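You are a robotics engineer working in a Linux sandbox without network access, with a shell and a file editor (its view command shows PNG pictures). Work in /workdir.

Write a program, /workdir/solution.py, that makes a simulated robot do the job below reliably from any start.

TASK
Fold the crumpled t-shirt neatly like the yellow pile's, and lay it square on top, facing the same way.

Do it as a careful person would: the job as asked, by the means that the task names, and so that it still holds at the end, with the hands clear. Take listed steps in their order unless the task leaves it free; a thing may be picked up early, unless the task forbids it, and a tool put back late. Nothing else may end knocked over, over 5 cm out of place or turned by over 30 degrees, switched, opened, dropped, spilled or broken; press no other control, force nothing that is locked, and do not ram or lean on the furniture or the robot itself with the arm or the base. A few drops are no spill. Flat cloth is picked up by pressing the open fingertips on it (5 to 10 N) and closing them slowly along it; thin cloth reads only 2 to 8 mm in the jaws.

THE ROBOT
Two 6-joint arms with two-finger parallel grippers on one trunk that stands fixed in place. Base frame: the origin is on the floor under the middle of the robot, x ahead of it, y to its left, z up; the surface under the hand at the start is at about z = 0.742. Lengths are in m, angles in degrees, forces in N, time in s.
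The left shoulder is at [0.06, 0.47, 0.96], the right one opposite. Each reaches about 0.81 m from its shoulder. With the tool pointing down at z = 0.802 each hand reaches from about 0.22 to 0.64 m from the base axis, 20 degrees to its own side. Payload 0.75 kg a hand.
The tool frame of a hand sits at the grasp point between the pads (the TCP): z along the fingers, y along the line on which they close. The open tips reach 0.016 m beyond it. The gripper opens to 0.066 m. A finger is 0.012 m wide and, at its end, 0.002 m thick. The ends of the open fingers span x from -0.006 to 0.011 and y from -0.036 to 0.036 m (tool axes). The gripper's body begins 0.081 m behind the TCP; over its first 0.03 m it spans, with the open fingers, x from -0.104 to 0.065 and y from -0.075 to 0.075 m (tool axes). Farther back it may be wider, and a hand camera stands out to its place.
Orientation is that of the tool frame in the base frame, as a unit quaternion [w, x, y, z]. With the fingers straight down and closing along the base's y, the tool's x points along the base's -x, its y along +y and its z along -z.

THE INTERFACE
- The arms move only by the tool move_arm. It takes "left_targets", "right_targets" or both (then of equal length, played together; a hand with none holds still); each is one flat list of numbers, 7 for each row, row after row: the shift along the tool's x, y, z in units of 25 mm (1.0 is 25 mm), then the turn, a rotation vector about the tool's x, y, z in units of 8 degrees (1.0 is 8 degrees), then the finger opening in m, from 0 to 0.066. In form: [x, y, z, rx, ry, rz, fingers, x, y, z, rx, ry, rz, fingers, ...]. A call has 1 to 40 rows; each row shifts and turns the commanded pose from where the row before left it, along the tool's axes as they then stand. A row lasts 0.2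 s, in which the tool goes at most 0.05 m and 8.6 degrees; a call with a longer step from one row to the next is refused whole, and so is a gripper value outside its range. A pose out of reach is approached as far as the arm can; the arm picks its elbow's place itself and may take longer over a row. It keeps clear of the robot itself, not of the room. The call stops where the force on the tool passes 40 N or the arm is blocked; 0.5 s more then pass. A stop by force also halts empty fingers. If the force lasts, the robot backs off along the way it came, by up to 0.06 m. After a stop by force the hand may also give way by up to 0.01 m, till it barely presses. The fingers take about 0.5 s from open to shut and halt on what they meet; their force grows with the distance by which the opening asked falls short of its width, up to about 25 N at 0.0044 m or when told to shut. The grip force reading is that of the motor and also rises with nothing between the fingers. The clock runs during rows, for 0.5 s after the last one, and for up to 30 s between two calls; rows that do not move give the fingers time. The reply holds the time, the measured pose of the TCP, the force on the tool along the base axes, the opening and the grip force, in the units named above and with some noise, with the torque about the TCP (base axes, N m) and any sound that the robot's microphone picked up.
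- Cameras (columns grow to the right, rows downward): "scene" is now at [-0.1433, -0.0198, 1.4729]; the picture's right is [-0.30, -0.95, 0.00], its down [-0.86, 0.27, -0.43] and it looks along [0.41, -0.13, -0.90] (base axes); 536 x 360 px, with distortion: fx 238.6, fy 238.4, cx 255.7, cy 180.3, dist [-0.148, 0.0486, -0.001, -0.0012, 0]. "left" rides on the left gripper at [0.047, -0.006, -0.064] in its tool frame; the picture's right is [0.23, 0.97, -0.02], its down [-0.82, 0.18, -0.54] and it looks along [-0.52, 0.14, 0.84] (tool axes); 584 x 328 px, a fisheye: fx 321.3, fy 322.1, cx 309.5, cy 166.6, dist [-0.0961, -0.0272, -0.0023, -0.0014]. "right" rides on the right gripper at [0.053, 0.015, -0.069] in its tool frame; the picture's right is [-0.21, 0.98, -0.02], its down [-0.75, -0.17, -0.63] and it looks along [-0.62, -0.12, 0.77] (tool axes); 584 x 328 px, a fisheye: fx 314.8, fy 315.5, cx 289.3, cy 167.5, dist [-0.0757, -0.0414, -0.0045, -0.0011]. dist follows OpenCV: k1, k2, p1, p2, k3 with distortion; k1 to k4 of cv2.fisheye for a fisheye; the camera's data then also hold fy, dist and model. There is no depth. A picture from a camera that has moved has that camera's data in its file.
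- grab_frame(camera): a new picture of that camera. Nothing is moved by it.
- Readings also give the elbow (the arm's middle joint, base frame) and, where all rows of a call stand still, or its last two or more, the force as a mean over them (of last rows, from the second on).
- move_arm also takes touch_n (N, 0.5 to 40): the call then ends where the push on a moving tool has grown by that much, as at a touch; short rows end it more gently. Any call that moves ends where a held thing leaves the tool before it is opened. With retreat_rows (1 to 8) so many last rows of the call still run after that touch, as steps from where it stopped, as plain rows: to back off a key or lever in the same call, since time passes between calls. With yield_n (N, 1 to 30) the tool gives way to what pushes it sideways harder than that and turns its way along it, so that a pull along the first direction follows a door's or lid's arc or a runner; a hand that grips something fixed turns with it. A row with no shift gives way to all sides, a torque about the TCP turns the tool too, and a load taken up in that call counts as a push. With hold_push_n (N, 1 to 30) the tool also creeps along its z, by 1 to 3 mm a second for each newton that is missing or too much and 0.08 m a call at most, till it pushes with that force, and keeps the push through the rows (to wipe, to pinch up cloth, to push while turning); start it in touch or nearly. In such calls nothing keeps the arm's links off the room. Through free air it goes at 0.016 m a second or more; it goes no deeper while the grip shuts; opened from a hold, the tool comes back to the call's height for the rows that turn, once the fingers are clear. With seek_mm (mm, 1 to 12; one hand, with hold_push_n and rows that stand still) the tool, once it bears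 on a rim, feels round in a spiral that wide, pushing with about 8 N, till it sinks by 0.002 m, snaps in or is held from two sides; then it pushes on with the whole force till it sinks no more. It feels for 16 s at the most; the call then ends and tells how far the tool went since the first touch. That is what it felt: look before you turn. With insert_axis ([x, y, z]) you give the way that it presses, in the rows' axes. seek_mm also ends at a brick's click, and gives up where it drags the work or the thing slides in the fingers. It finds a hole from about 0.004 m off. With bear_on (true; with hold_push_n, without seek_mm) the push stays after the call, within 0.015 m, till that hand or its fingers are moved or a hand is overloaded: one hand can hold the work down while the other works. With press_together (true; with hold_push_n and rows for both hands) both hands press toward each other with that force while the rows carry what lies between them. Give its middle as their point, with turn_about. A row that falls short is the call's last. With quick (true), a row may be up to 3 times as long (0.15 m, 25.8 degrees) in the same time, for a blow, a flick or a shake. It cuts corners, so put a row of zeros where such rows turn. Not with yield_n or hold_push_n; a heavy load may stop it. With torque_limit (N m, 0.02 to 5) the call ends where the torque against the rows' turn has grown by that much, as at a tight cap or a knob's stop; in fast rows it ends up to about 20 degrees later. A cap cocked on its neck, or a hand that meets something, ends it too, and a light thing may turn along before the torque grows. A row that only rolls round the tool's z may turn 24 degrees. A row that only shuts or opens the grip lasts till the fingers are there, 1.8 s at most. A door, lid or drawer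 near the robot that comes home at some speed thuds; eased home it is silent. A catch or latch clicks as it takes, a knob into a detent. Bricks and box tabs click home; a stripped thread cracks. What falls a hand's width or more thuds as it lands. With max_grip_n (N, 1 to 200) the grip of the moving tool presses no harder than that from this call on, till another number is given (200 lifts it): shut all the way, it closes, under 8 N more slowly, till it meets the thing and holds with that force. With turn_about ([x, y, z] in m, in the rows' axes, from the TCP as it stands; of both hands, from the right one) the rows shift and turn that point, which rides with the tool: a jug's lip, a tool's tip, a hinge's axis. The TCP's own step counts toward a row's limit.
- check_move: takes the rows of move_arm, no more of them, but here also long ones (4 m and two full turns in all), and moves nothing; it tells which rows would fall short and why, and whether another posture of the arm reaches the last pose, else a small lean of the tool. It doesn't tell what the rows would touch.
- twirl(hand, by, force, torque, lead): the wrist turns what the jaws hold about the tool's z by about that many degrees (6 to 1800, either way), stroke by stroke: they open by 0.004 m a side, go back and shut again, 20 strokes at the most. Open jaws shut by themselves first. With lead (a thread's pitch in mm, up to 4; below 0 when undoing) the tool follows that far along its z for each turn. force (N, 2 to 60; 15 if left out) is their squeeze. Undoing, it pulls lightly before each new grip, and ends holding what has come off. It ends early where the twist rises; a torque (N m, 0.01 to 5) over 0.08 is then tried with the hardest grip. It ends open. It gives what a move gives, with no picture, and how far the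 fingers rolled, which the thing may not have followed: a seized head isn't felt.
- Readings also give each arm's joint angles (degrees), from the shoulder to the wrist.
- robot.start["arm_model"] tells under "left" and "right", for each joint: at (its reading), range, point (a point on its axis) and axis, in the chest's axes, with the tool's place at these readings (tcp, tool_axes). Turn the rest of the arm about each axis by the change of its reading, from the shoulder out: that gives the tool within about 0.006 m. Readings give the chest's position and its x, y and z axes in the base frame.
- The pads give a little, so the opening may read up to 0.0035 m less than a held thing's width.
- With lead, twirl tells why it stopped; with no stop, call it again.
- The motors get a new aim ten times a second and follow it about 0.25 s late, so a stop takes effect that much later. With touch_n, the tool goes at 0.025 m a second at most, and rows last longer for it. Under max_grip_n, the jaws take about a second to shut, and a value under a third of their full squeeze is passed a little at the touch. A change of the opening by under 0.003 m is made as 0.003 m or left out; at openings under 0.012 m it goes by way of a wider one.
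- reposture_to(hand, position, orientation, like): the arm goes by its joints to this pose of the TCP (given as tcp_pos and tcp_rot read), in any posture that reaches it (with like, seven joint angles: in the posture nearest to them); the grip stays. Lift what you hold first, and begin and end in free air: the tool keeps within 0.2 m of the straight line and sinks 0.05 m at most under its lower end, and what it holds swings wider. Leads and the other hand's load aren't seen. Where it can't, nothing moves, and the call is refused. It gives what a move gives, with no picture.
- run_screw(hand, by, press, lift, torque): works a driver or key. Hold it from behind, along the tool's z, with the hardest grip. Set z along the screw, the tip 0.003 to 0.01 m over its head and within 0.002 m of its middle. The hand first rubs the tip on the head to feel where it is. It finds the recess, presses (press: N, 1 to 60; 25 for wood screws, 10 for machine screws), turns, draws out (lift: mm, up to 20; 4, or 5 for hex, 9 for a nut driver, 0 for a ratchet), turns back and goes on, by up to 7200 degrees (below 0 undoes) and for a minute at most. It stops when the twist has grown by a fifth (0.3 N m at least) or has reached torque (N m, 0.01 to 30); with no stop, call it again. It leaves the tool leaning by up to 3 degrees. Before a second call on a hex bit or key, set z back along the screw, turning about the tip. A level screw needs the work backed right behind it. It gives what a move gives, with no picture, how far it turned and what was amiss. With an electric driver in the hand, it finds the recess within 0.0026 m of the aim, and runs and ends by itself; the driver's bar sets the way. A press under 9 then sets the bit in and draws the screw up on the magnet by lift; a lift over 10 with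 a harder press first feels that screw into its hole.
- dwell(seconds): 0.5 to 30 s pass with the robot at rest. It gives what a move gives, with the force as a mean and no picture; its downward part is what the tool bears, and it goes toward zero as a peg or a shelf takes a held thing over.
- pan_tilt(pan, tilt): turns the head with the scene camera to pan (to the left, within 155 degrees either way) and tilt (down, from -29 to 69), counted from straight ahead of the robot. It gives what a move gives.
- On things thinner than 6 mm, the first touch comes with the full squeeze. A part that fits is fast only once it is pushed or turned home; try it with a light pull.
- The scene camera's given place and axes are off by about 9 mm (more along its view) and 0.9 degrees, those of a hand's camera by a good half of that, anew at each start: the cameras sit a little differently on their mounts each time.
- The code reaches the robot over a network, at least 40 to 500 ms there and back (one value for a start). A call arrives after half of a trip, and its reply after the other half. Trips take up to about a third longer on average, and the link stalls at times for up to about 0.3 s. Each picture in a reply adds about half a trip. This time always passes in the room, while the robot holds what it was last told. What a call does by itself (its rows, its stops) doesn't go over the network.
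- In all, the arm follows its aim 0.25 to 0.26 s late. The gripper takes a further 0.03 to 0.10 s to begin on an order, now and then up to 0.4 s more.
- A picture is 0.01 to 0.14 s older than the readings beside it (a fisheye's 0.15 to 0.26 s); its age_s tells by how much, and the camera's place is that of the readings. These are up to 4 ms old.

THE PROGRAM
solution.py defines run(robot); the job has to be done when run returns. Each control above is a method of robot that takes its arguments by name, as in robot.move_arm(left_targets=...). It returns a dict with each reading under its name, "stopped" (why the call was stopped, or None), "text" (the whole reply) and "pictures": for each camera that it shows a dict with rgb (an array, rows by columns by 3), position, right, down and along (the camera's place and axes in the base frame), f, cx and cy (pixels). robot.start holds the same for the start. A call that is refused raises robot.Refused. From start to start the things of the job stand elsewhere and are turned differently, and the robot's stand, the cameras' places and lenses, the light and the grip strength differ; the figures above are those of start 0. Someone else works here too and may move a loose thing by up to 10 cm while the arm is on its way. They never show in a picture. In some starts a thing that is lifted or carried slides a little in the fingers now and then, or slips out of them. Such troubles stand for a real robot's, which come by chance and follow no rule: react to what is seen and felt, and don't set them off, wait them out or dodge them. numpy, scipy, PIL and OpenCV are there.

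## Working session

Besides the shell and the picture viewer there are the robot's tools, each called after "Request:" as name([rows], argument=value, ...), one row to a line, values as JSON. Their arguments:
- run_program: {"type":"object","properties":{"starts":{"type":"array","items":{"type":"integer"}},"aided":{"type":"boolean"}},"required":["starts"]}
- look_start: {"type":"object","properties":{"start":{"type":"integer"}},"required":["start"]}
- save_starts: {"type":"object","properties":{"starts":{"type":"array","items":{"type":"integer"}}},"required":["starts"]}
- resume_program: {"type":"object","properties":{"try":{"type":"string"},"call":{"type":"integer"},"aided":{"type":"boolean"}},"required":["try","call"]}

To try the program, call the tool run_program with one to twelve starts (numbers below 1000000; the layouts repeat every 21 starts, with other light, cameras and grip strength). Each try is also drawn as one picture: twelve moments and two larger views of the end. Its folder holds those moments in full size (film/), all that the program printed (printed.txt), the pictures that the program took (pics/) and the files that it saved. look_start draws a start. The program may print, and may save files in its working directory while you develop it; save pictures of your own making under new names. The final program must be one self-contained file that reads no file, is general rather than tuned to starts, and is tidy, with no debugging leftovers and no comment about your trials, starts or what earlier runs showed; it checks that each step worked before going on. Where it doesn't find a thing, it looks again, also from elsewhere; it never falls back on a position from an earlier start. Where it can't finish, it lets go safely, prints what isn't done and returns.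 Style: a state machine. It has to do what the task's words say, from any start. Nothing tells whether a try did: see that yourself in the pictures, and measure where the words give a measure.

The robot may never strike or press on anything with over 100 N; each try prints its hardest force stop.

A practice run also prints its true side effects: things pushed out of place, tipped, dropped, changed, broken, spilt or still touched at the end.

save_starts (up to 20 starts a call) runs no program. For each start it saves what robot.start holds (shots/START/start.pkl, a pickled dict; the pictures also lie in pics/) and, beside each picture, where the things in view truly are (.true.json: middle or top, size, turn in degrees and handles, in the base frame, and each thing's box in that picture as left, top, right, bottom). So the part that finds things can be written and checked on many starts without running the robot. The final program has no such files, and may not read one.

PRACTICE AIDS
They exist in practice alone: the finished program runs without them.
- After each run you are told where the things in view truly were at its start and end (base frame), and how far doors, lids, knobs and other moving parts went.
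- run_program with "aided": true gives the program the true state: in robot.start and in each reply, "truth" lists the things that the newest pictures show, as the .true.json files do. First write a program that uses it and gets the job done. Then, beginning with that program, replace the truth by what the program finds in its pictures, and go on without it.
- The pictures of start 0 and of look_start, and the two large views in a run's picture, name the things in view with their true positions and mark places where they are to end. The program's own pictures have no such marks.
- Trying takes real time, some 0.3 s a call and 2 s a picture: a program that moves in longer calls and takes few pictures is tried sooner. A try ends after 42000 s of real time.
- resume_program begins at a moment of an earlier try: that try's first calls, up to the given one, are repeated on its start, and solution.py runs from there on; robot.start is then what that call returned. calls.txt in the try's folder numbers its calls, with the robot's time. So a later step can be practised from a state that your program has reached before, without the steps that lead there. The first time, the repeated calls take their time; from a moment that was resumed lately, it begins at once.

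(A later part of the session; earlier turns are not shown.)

View /workdir/m1.png

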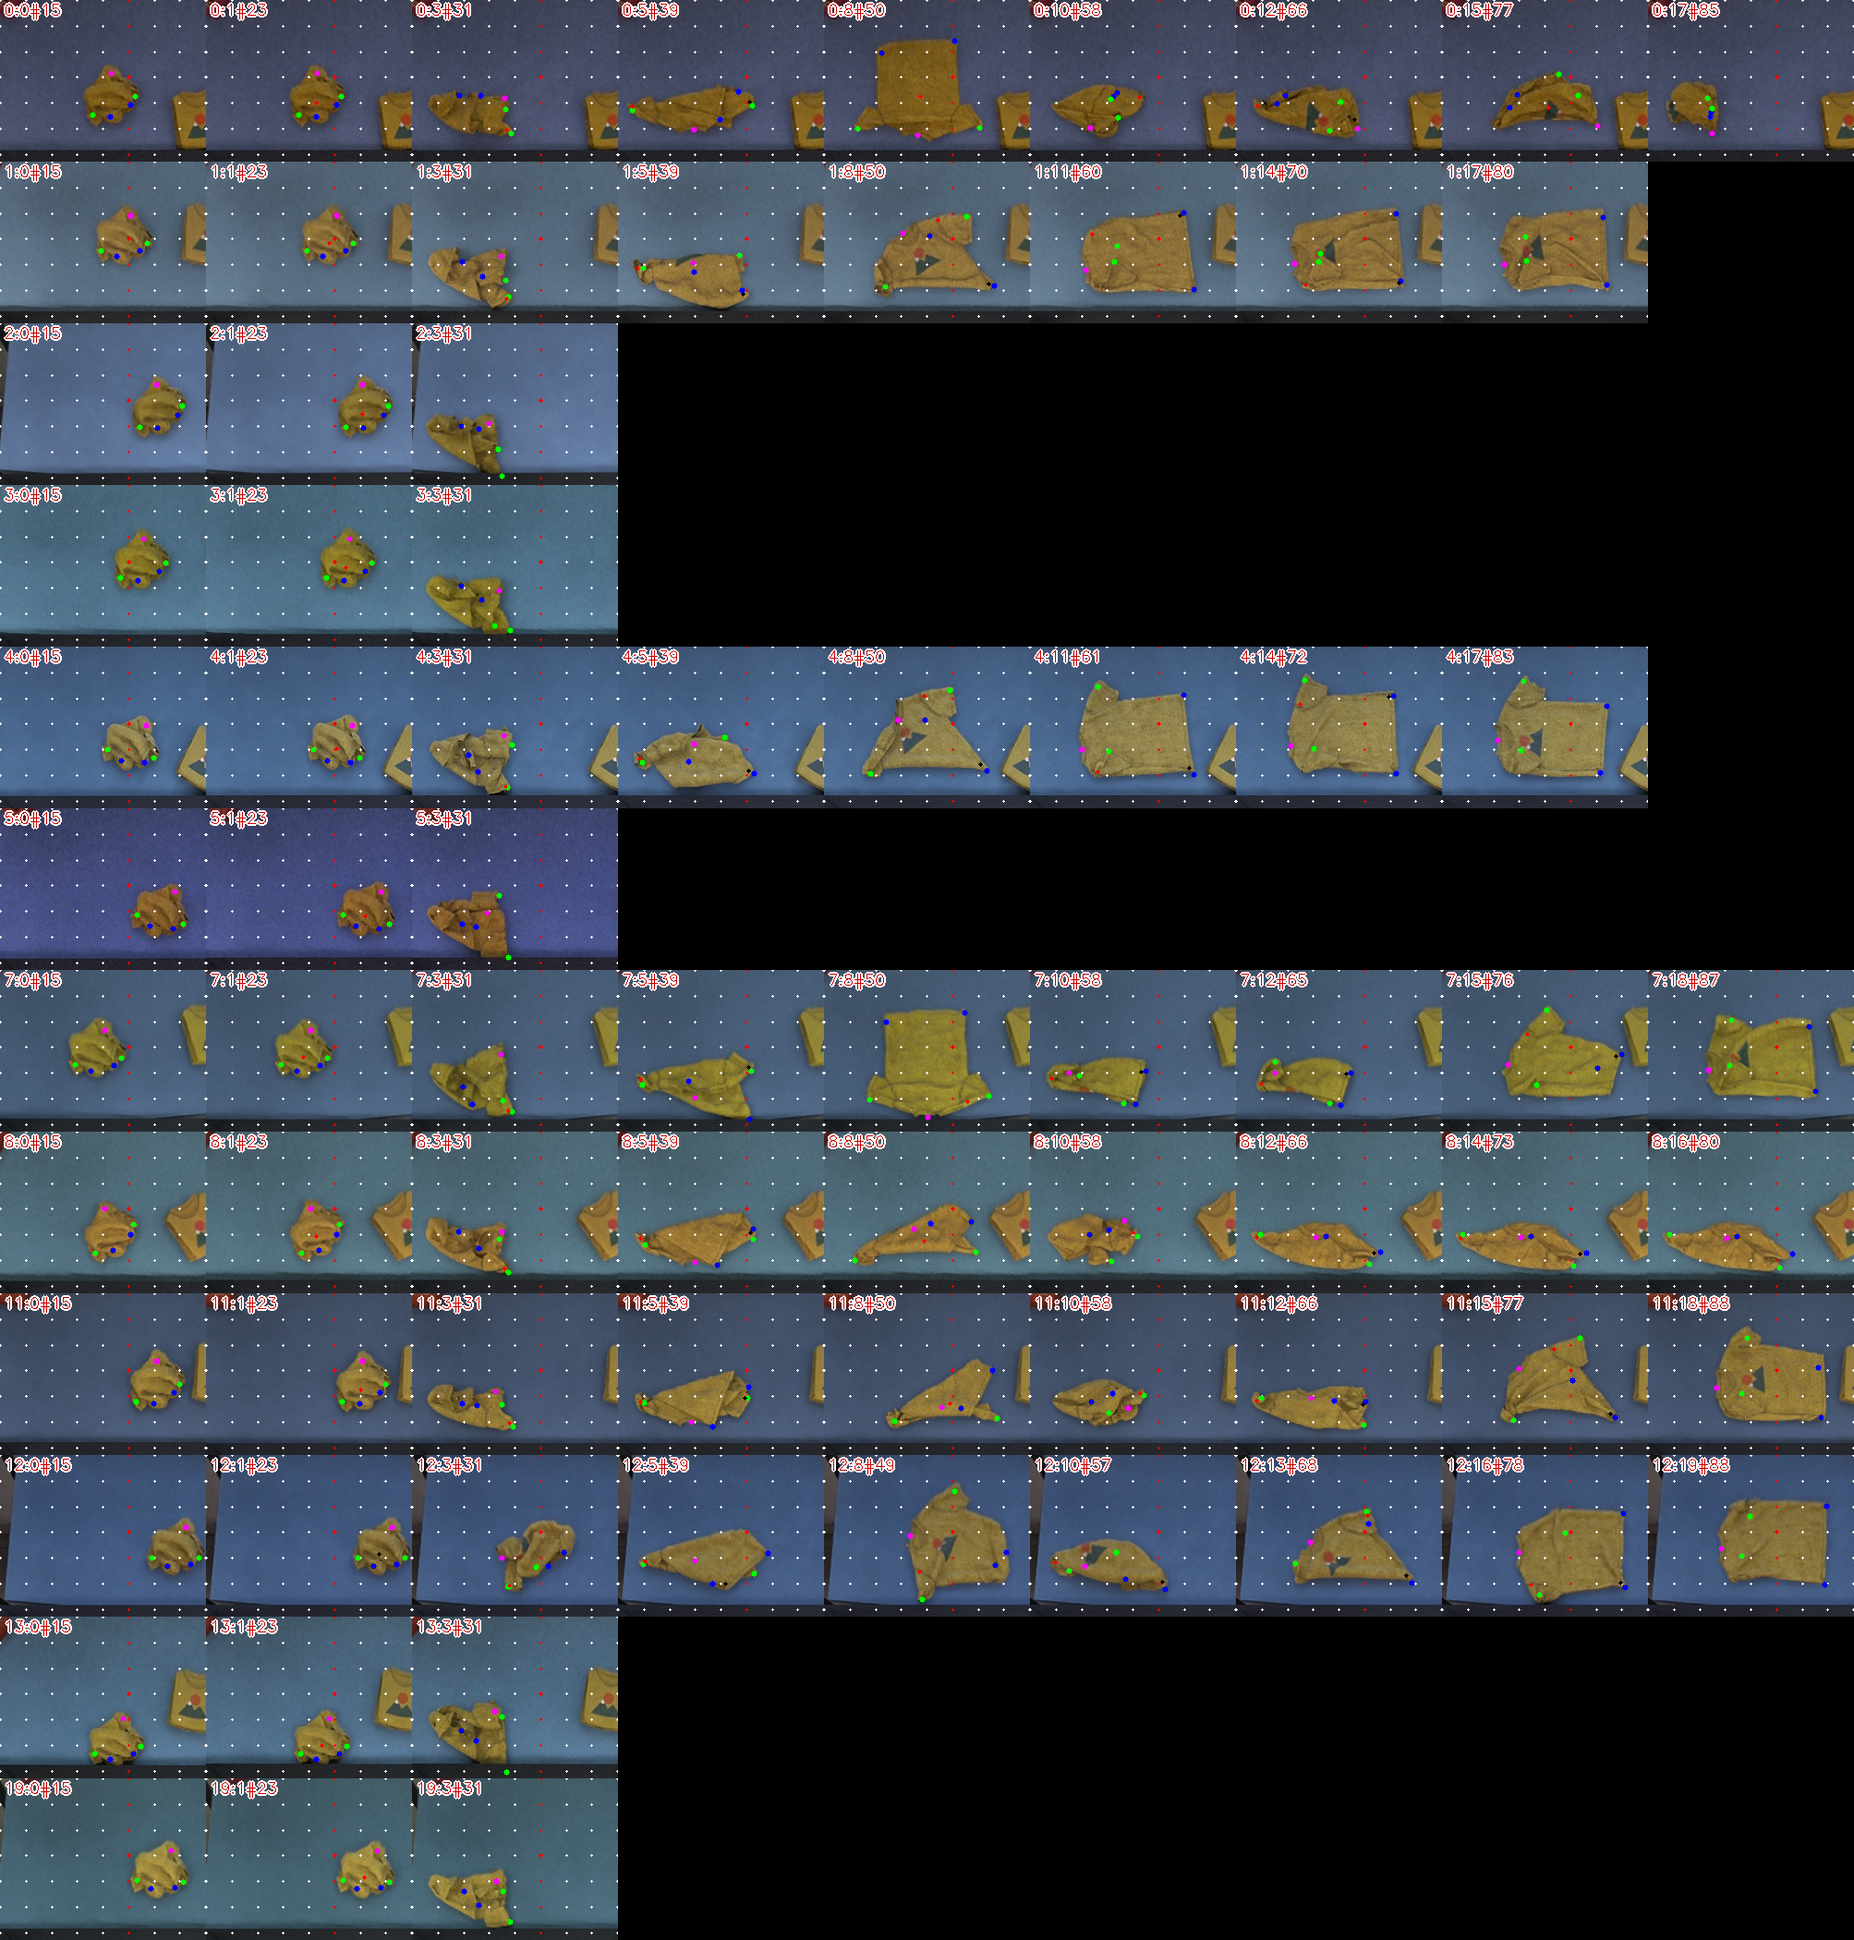

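```bash
cd /workdir && ls -la . src dev && wc -l src/*.py dev/*.py
```

```text
.:
total 5744
drwxr-xr-x  9 agent agent    4096 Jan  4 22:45 .
drwxr-xr-x 22 root  root     4096 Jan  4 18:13 ..
drwxr-xr-x  2 agent agent    4096 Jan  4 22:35 __pycache__
drwxr-xr-x  2 agent agent    4096 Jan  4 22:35 dev
-rw-r--r--  1 agent agent 3789088 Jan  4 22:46 m1.png
-rw-r--r--  1 agent agent 2001629 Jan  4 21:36 m2.png
drwxr-xr-x  2 agent agent    4096 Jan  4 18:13 pics
drwxr-xr-x 58 agent agent    4096 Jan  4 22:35 runs
drwxr-xr-x 22 agent agent    4096 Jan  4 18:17 shots
-rw-r--r--  1 agent agent   41522 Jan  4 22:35 solution.py
drwxr-xr-x  2 agent agent    4096 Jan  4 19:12 src
drwxr-xr-x  3 agent agent    4096 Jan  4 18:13 start0

dev:
total 384
drwxr-xr-x 2 agent agent   4096 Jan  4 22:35 .
drwxr-xr-x 9 agent agent   4096 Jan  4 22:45 ..
-rw-r--r-- 1 agent agent   1462 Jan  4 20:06 all.py
-rwxr-xr-x 1 agent agent    172 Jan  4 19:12 build.sh
-rw-r--r-- 1 agent agent   3791 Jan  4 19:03 cal_fit.py
-rw-r--r-- 1 agent agent   1975 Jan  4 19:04 cal_model.py
-rw-r--r-- 1 agent agent    976 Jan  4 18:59 cal_view.py
-rw-r--r-- 1 agent agent 246883 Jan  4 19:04 caldata.pkl
-rw-r--r-- 1 agent agent   5296 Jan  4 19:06 cams005.pkl
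-rw-r--r-- 1 agent agent   1476 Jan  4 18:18 e1.py
-rw-r--r-- 1 agent agent   1338 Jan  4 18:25 e2.py
-rw-r--r-- 1 agent agent   2087 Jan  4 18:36 e3.py
-rw-r--r-- 1 agent agent   1420 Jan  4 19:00 e4.py
-rw-r--r-- 1 agent agent   5185 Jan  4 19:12 e5.py
-rw-r--r-- 1 agent agent    662 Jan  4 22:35 e6.py
-rw-r--r-- 1 agent agent    311 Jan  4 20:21 end.py
-rw-r--r-- 1 agent agent    834 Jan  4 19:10 env.py
-rw-r--r-- 1 agent agent   5403 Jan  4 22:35 ex.py
-rw-r--r-- 1 agent agent   5161 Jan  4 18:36 lib0.py
-rw-r--r-- 1 agent agent    884 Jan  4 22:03 mkstate.py
-rw-r--r-- 1 agent agent    294 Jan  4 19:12 mkvar.py
-rw-r--r-- 1 agent agent    549 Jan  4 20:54 piles.json
-rw-r--r-- 1 agent agent   1012 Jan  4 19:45 seq.py
-rw-r--r-- 1 agent agent   1244 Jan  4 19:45 show.py
-rw-r--r-- 1 agent agent   2268 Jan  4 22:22 state.py
-rw-r--r-- 1 agent agent   1876 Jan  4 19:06 t5.py
-rw-r--r-- 1 agent agent   1095 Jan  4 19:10 t6.py
-rw-r--r-- 1 agent agent    783 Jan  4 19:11 t7.py
-rw-r--r-- 1 agent agent    195 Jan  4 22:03 t8.py
-rw-r--r-- 1 agent agent    264 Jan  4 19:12 var.py
-rw-r--r-- 1 agent agent   1970 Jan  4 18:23 viz.py
-rw-r--r-- 1 agent agent   2527 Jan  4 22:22 wrap.py

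src:
total 44
drwxr-xr-x 2 agent agent  4096 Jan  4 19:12 .
drwxr-xr-x 9 agent agent  4096 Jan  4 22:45 ..
-rw-r--r-- 1 agent agent  1033 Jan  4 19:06 00_head.py
-rw-r--r-- 1 agent agent  8051 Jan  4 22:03 10_arms.py
-rw-r--r-- 1 agent agent  3568 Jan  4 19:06 20_camera.py
-rw-r--r-- 1 agent agent 12158 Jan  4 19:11 30_cloth.py
-rw-r--r-- 1 agent agent  5852 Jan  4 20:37 40_bench.py
   46 src/00_head.py
  173 src/10_arms.py
   72 src/20_camera.py
  260 src/30_cloth.py
  117 src/40_bench.py
   24 dev/all.py
   61 dev/cal_fit.py
   33 dev/cal_model.py
   18 dev/cal_view.py
   26 dev/e1.py
   32 dev/e2.py
   43 dev/e3.py
   25 dev/e4.py
   83 dev/e5.py
   12 dev/e6.py
    7 dev/end.py
   12 dev/env.py
   91 dev/ex.py
   93 dev/lib0.py
   14 dev/mkstate.py
    5 dev/mkvar.py
   20 dev/seq.py
   20 dev/show.py
    7 dev/state.py
   30 dev/t5.py
   12 dev/t6.py
    9 dev/t7.py
    3 dev/t8.py
    1 dev/var.py
   31 dev/viz.py
   52 dev/wrap.py
 1432 total
```

```bash
cd /workdir && cat src/00_head.py src/10_arms.py src/20_camera.py
```

```text
"""Spread out a crumpled t-shirt, fold it and lay it square on the pile of folded ones."""
import cv2
import numpy as np
from scipy import ndimage
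from scipy.optimize import least_squares
from scipy.spatial import cKDTree
from scipy.spatial.transform import Rotation

LEFT, RIGHT = HANDS = ("left", "right")
OTHER = {LEFT: RIGHT, RIGHT: LEFT}
UP = np.array([0.0, 0.0, 1.0])


class Setback(Exception):
    """A step did not work: the job goes on from a fresh look at the table."""


class Failure(Exception):
    """The job can't be finished."""


def unit(v):
    return np.asarray(v, float) / (np.linalg.norm(v) + 1e-12)


def heading(v):
    return float(np.degrees(np.arctan2(v[1], v[0])))


def direction(angle):
    return np.array([np.cos(np.radians(angle)), np.sin(np.radians(angle))])


def turn2(angle):
    c, s = direction(angle)
    return np.array([[c, -s], [s, c]])


def wrap(angle, period=360.0):
    return (angle + period / 2) % period - period / 2


def at(xy, z):
    return np.array([xy[0], xy[1], z], float)


# ---------------------------------------------------------------- arms

SHOULDER = {LEFT: np.array([0.06, 0.47, 0.96]), RIGHT: np.array([0.06, -0.47, 0.96])}
UPPER_ARM, FOREARM, WRIST_TO_TCP, TIP = 0.3058, 0.30, 0.20, 0.016
LOWEST_UPPER_ARM = np.radians(11)
TIP_IN_TOOL = np.array([0.002, 0.0, TIP])
STAND_EDGE = 0.245      # the fingertips stay ahead of this x when low, clear of the robot's stand
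MAX_PITCH = 44          # leaning farther, the hand's body would touch the table
SHUT, WIDE = 0.0, 0.066


def waypoint(xy, z, yaw, pitch, opening, roll=0.0, spin=0.0):
    """A place of the fingertips.

    Yaw heads square to the closing line. The fingers lean that way by pitch and to its left by roll;
    last, the hand turns about the fingers by spin.
    """
    return np.array([xy[0], xy[1], z, yaw, pitch, opening, roll, spin], float)


def changed(point, xy=None, z=None, yaw=None, pitch=None, opening=None, roll=None, spin=None):
    old = (point[:2], *point[2:])
    return waypoint(*(o if n is None else n for o, n in zip(old, (xy, z, yaw, pitch, opening, roll, spin))))


def bearing(hand, xy):
    return heading(np.asarray(xy[:2]) - SHOULDER[hand][:2])


def leaning(toward, angles):
    axis = at(direction(toward - 90), 0)
    return Rotation.from_rotvec(np.multiply.outer(np.radians(angles), axis)).as_matrix()


def tool_axes(yaw, pitch):
    c, s = direction(yaw)
    return leaning(yaw, pitch) @ np.array([[-c, -s, 0], [-s, c, 0], [0, 0, -1]])


def spare_reach(hand, tip, rot):
    wrist = tip - (WRIST_TO_TCP + TIP) * rot[..., 2] - SHOULDER[hand]
    out, up = np.hypot(wrist[..., 0], wrist[..., 1]), wrist[..., 2]
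    rise = np.maximum(np.arctan2(up, out), LOWEST_UPPER_ARM)
    beyond_elbow = np.hypot(out - UPPER_ARM * np.cos(rise), up - UPPER_ARM * np.sin(rise))
    return FOREARM - beyond_elbow - 0.014


def tool_pose(hand, point):
    """TCP place and axes for a waypoint; the hand leans outward as far as its reach calls for."""
    tip, (yaw, pitch, _, roll, spin) = point[:3], point[3:]
    rot = leaning(yaw + 90, roll) @ tool_axes(yaw, pitch) @ Rotation.from_euler("z", spin, degrees=True).as_matrix()
    if spare_reach(hand, tip, rot) < 0:
        out, angles = bearing(hand, tip), np.arange(0.0, 130.0, 2.0)
        spare = spare_reach(hand, tip, leaning(out, angles) @ rot)
        best = int(spare.argmax()) + 1
        rot = leaning(out, np.interp(0, np.maximum.accumulate(spare[:best]), angles[:best])) @ rot
        tip = tip + at(1.3 * min(spare.max(), 0) * direction(out), 0)
    return tip - rot @ TIP_IN_TOOL, rot


def stance(hand, tip, yaw=None, pitch=0.0):
    """The yaw and pitch nearest to those wished that set both fingertips down at a place, or None."""
    out = bearing(hand, tip)
    wish = out if yaw is None else yaw
    if tip[0] < STAND_EDGE:
        return None
    options = []
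    pitches = np.arange(-MAX_PITCH, MAX_PITCH + 1.0, 2.0)
    for y in wish + np.arange(-90.0, 91.0, 5.0):
        fits = pitches[spare_reach(hand, tip, tool_axes(y, pitches)) >= 0]
        if len(fits) and abs(y - out) < 160:
            p = fits[np.abs(fits - pitch).argmin()]
            options.append(((y - wish) ** 2 + 3 * (p - pitch) ** 2, y, p))
    return min(options)[1:] if options else None


class Arms:
    """Moves the hands along waypoints given in the base frame."""

    def __init__(self, robot):
        self.robot, self.reading = robot, robot.start
        self.offset = {hand: np.zeros(2) for hand in HANDS}
        self.sent = {hand: self.read_pose(hand) for hand in HANDS}
        self.goal = {}
        for hand in HANDS:
            tip = self.tip(hand)
            self.goal[hand] = waypoint(tip, tip[2], heading(self.sent[hand][1][:, 1]) - 90, 0, min(self.width(hand), WIDE))

    def read_pose(self, hand):
        w, x, y, z = self.reading[hand + "_tcp_rot"]
        return np.array(self.reading[hand + "_tcp_pos"]), Rotation.from_quat([x, y, z, w]).as_matrix()

    def tip(self, hand):
        pos, rot = self.read_pose(hand)
        return pos + rot @ TIP_IN_TOOL + at(self.offset[hand], 0)

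    def width(self, hand):
        return self.reading[hand + "_gripper_width"]

    def force(self, hand):
        return np.array(self.reading[hand + "_ft_force"])

    def holds(self, hand):
        return self.goal[hand][5] == SHUT and 0.0007 < self.width(hand) < 0.03

    def move(self, paths, speed=0.22, smooth=False, **options):
        """Plays the hands' paths together. Returns whether they were followed to the end."""
        spin = 22.0 if options.get("quick") else 7.5
        paths = {hand: np.array([self.goal[hand], *path]) for hand, path in paths.items()}
        count = len(next(iter(paths.values())))
        pieces = [slice(0, count)] if smooth else [slice(i, i + 2) for i in range(count - 1)]
        steps = []
        for piece in pieces:
            steps += self.sampled({hand: path[piece] for hand, path in paths.items()}, 0.2 * speed, spin)
        return self.play(steps, **options)

    @staticmethod
    def sampled(paths, stride, spin):
        """One waypoint a row for each hand, evenly paced."""
        def along(path, t):
            i = min(int(t), len(path) - 2)
            return changed(path[i] + (t - i) * (path[i + 1] - path[i]), opening=path[i + 1][5])

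        last = len(next(iter(paths.values()))) - 1
        fine = np.linspace(0, last, max(4 * last, 24) + 1)
        cost = np.full(len(fine) - 1, 1e-6)
        for hand, path in paths.items():
            places, axes = zip(*(tool_pose(hand, along(path, t)) for t in fine))
            rots = Rotation.from_matrix(np.array(axes))
            cost = np.maximum(cost, np.linalg.norm(np.diff(places, axis=0), axis=1) / stride)
            cost = np.maximum(cost, np.degrees((rots[:-1].inv() * rots[1:]).magnitude()) / spin)
        total = np.r_[0, np.cumsum(cost)]
        times = np.interp(np.linspace(0, total[-1], int(np.ceil(total[-1])) + 1)[1:], total, fine)
        return [{hand: along(path, t) for hand, path in paths.items()} for t in times]

    def play(self, steps, **options):
        """Sends one row for each step, or more where a step is too long for one."""
        scale = 3 if options.get("quick") else 1
        hands = list(steps[0])
        rows = {hand: [] for hand in hands}
        for step in steps:
            moves = {}
            for hand in hands:
                pos, rot = tool_pose(hand, step[hand])
                moves[hand] = (pos - at(self.offset[hand], 0) - self.sent[hand][0],
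                               Rotation.from_matrix(self.sent[hand][1].T @ rot).as_rotvec(degrees=True))
            parts = int(max(max(np.linalg.norm(s) / 0.049, np.linalg.norm(t) / 8.4) for s, t in moves.values()) / scale) + 1
            for hand, (shift, turn) in moves.items():
                for _ in range(parts):
                    pos, rot = self.sent[hand]
                    rows[hand].append([*(rot.T @ shift / parts / 0.025), *(turn / parts / 8), step[hand][5]])
                    self.sent[hand] = pos + shift / parts, rot @ Rotation.from_rotvec(turn / parts, degrees=True).as_matrix()
                self.goal[hand] = step[hand]
        for first in range(0, len(rows[hands[0]]), 40):
            targets = {hand + "_targets": np.ravel(rows[hand][first:first + 40]).tolist() for hand in hands}
            try:
                self.reading = self.robot.move_arm(**targets, **options)
            except self.robot.Refused as refusal:
                self.resume_from_readings(hands)
                raise Setback(f"a move was refused ({refusal})") from None
            astray = [hand for hand in hands if self.reading["stopped"] or f"{hand} hand out of reach" in self.reading["text"]]
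            if astray:
                self.resume_from_readings(hands)
                return False
        return True

    def resume_from_readings(self, hands):
        for hand in hands:
            self.sent[hand] = self.read_pose(hand)
            tip = self.tip(hand)
            self.goal[hand] = changed(self.goal[hand], xy=tip, z=tip[2])


# ---------------------------------------------------------------- camera

def project(cam, points):
    """Pixels of base-frame points in the scene camera."""
    q = (np.asarray(points, float) - cam["position"]) @ np.array([cam["right"], cam["down"], cam["along"]]).T
    k1, k2, p1, p2, k3 = cam["dist"]
    a, b = q[..., 0] / q[..., 2], q[..., 1] / q[..., 2]
    r2 = a * a + b * b
    s = 1 + r2 * (k1 + r2 * (k2 + r2 * k3))
    x = a * s + 2 * p1 * a * b + p2 * (r2 + 2 * a * a)
    y = b * s + p1 * (r2 + 2 * b * b) + 2 * p2 * a * b
    return np.stack([cam["f"] * x + cam["cx"], cam["fy"] * y + cam["cy"]], -1)


def nudged(cam, turn, shift):
    rot = Rotation.from_rotvec(turn).as_matrix()
    return {**cam, "position": cam["position"] + shift, **{k: rot @ cam[k] for k in ("right", "down", "along")}}


def find_fingers(cam, empty_rgb, pos, rot, width):
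    """How many pixels the open fingertips lie from where the readings put them, or None."""
    zoom, half, search = 4, 60, 24
    corner = np.round(project(cam, pos)).astype(int) - half
    centre = tuple(float(v) for v in corner + half - 0.5)
    now, before = (cv2.getRectSubPix(np.ascontiguousarray(rgb), (2 * half, 2 * half), centre).astype(np.float32)
                   for rgb in (cam["rgb"], empty_rgb))
    darker = now.sum(2) < 0.7 * before.sum(2)
    if darker.sum() < 100:
        return None
    span = before - 0.9 * np.median(now[darker], 0)
    cover = np.clip((((before - now) * span).sum(2) / ((span * span).sum(2) + 50) - 0.15) / 0.75, 0, 1)
    cover = cv2.resize(cover.astype(np.float32), None, fx=zoom, fy=zoom)

    def draw(canvas, points):
        uv = (project(cam, pos + points @ rot.T) - corner + 0.5) * zoom - 0.5
        cv2.fillConvexPoly(canvas, cv2.convexHull(np.round(uv * 16).astype(np.int32)), 1, cv2.LINE_8, 4)

    def section(xs, thickness, z, side):
        return np.array([[x, side * (width / 2 + t), z] for x in xs for t in (0, thickness)])

    shape, weight = np.zeros((2,) + cover.shape, np.uint8)
    for side in (1, -1):
        tip, root = section((0.0, 0.005), 0.002, TIP, side), section((-0.014, 0.014), 0.02, -0.03, side)
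        draw(shape, np.vstack([tip, root, root - 0.05 * UP]))
        draw(weight, np.vstack([tip, 0.4 * tip + 0.6 * root]))
    weight = cv2.dilate(weight, disc(14))
    x, y, w, h = cv2.boundingRect(weight)
    shape = cv2.GaussianBlur(shape.astype(np.float32), (0, 0), 0.6 * zoom)[y:y + h, x:x + w]
    weight = weight[y:y + h, x:x + w].astype(np.float32)
    x0, y0 = max(x - search * zoom, 0), max(y - search * zoom, 0)
    window = cover[y0:y + h + search * zoom, x0:x + w + search * zoom]
    misfit, _, best, _ = cv2.minMaxLoc(cv2.matchTemplate(window, shape, cv2.TM_SQDIFF, mask=weight))
    return (np.array(best) + [x0 - x, y0 - y]) / zoom if misfit / weight.sum() < 0.11 else None


def fit_camera(cam, sightings):
    """The camera's true pose and each arm's offset, from sightings (hand, fingertips as read, pixel)."""
    def model(x):
        return nudged(cam, x[:3] * np.radians(0.9), x[3:6] * 0.009), {LEFT: x[6:8] * 0.005, RIGHT: x[8:] * 0.005}

    def misses(x):
        true_cam, offset = model(x)
        return np.array([project(true_cam, tip + at(offset[hand], 0)) - uv for hand, tip, uv in sightings])

    x = least_squares(lambda x: np.r_[misses(x).ravel() / 0.5, x], np.zeros(10), loss="soft_l1", f_scale=2).x
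    return *model(x), float(np.median(np.linalg.norm(misses(x), axis=1)))


def disc(radius):
    return cv2.getStructuringElement(cv2.MORPH_ELLIPSE, (2 * radius + 1, 2 * radius + 1))
```

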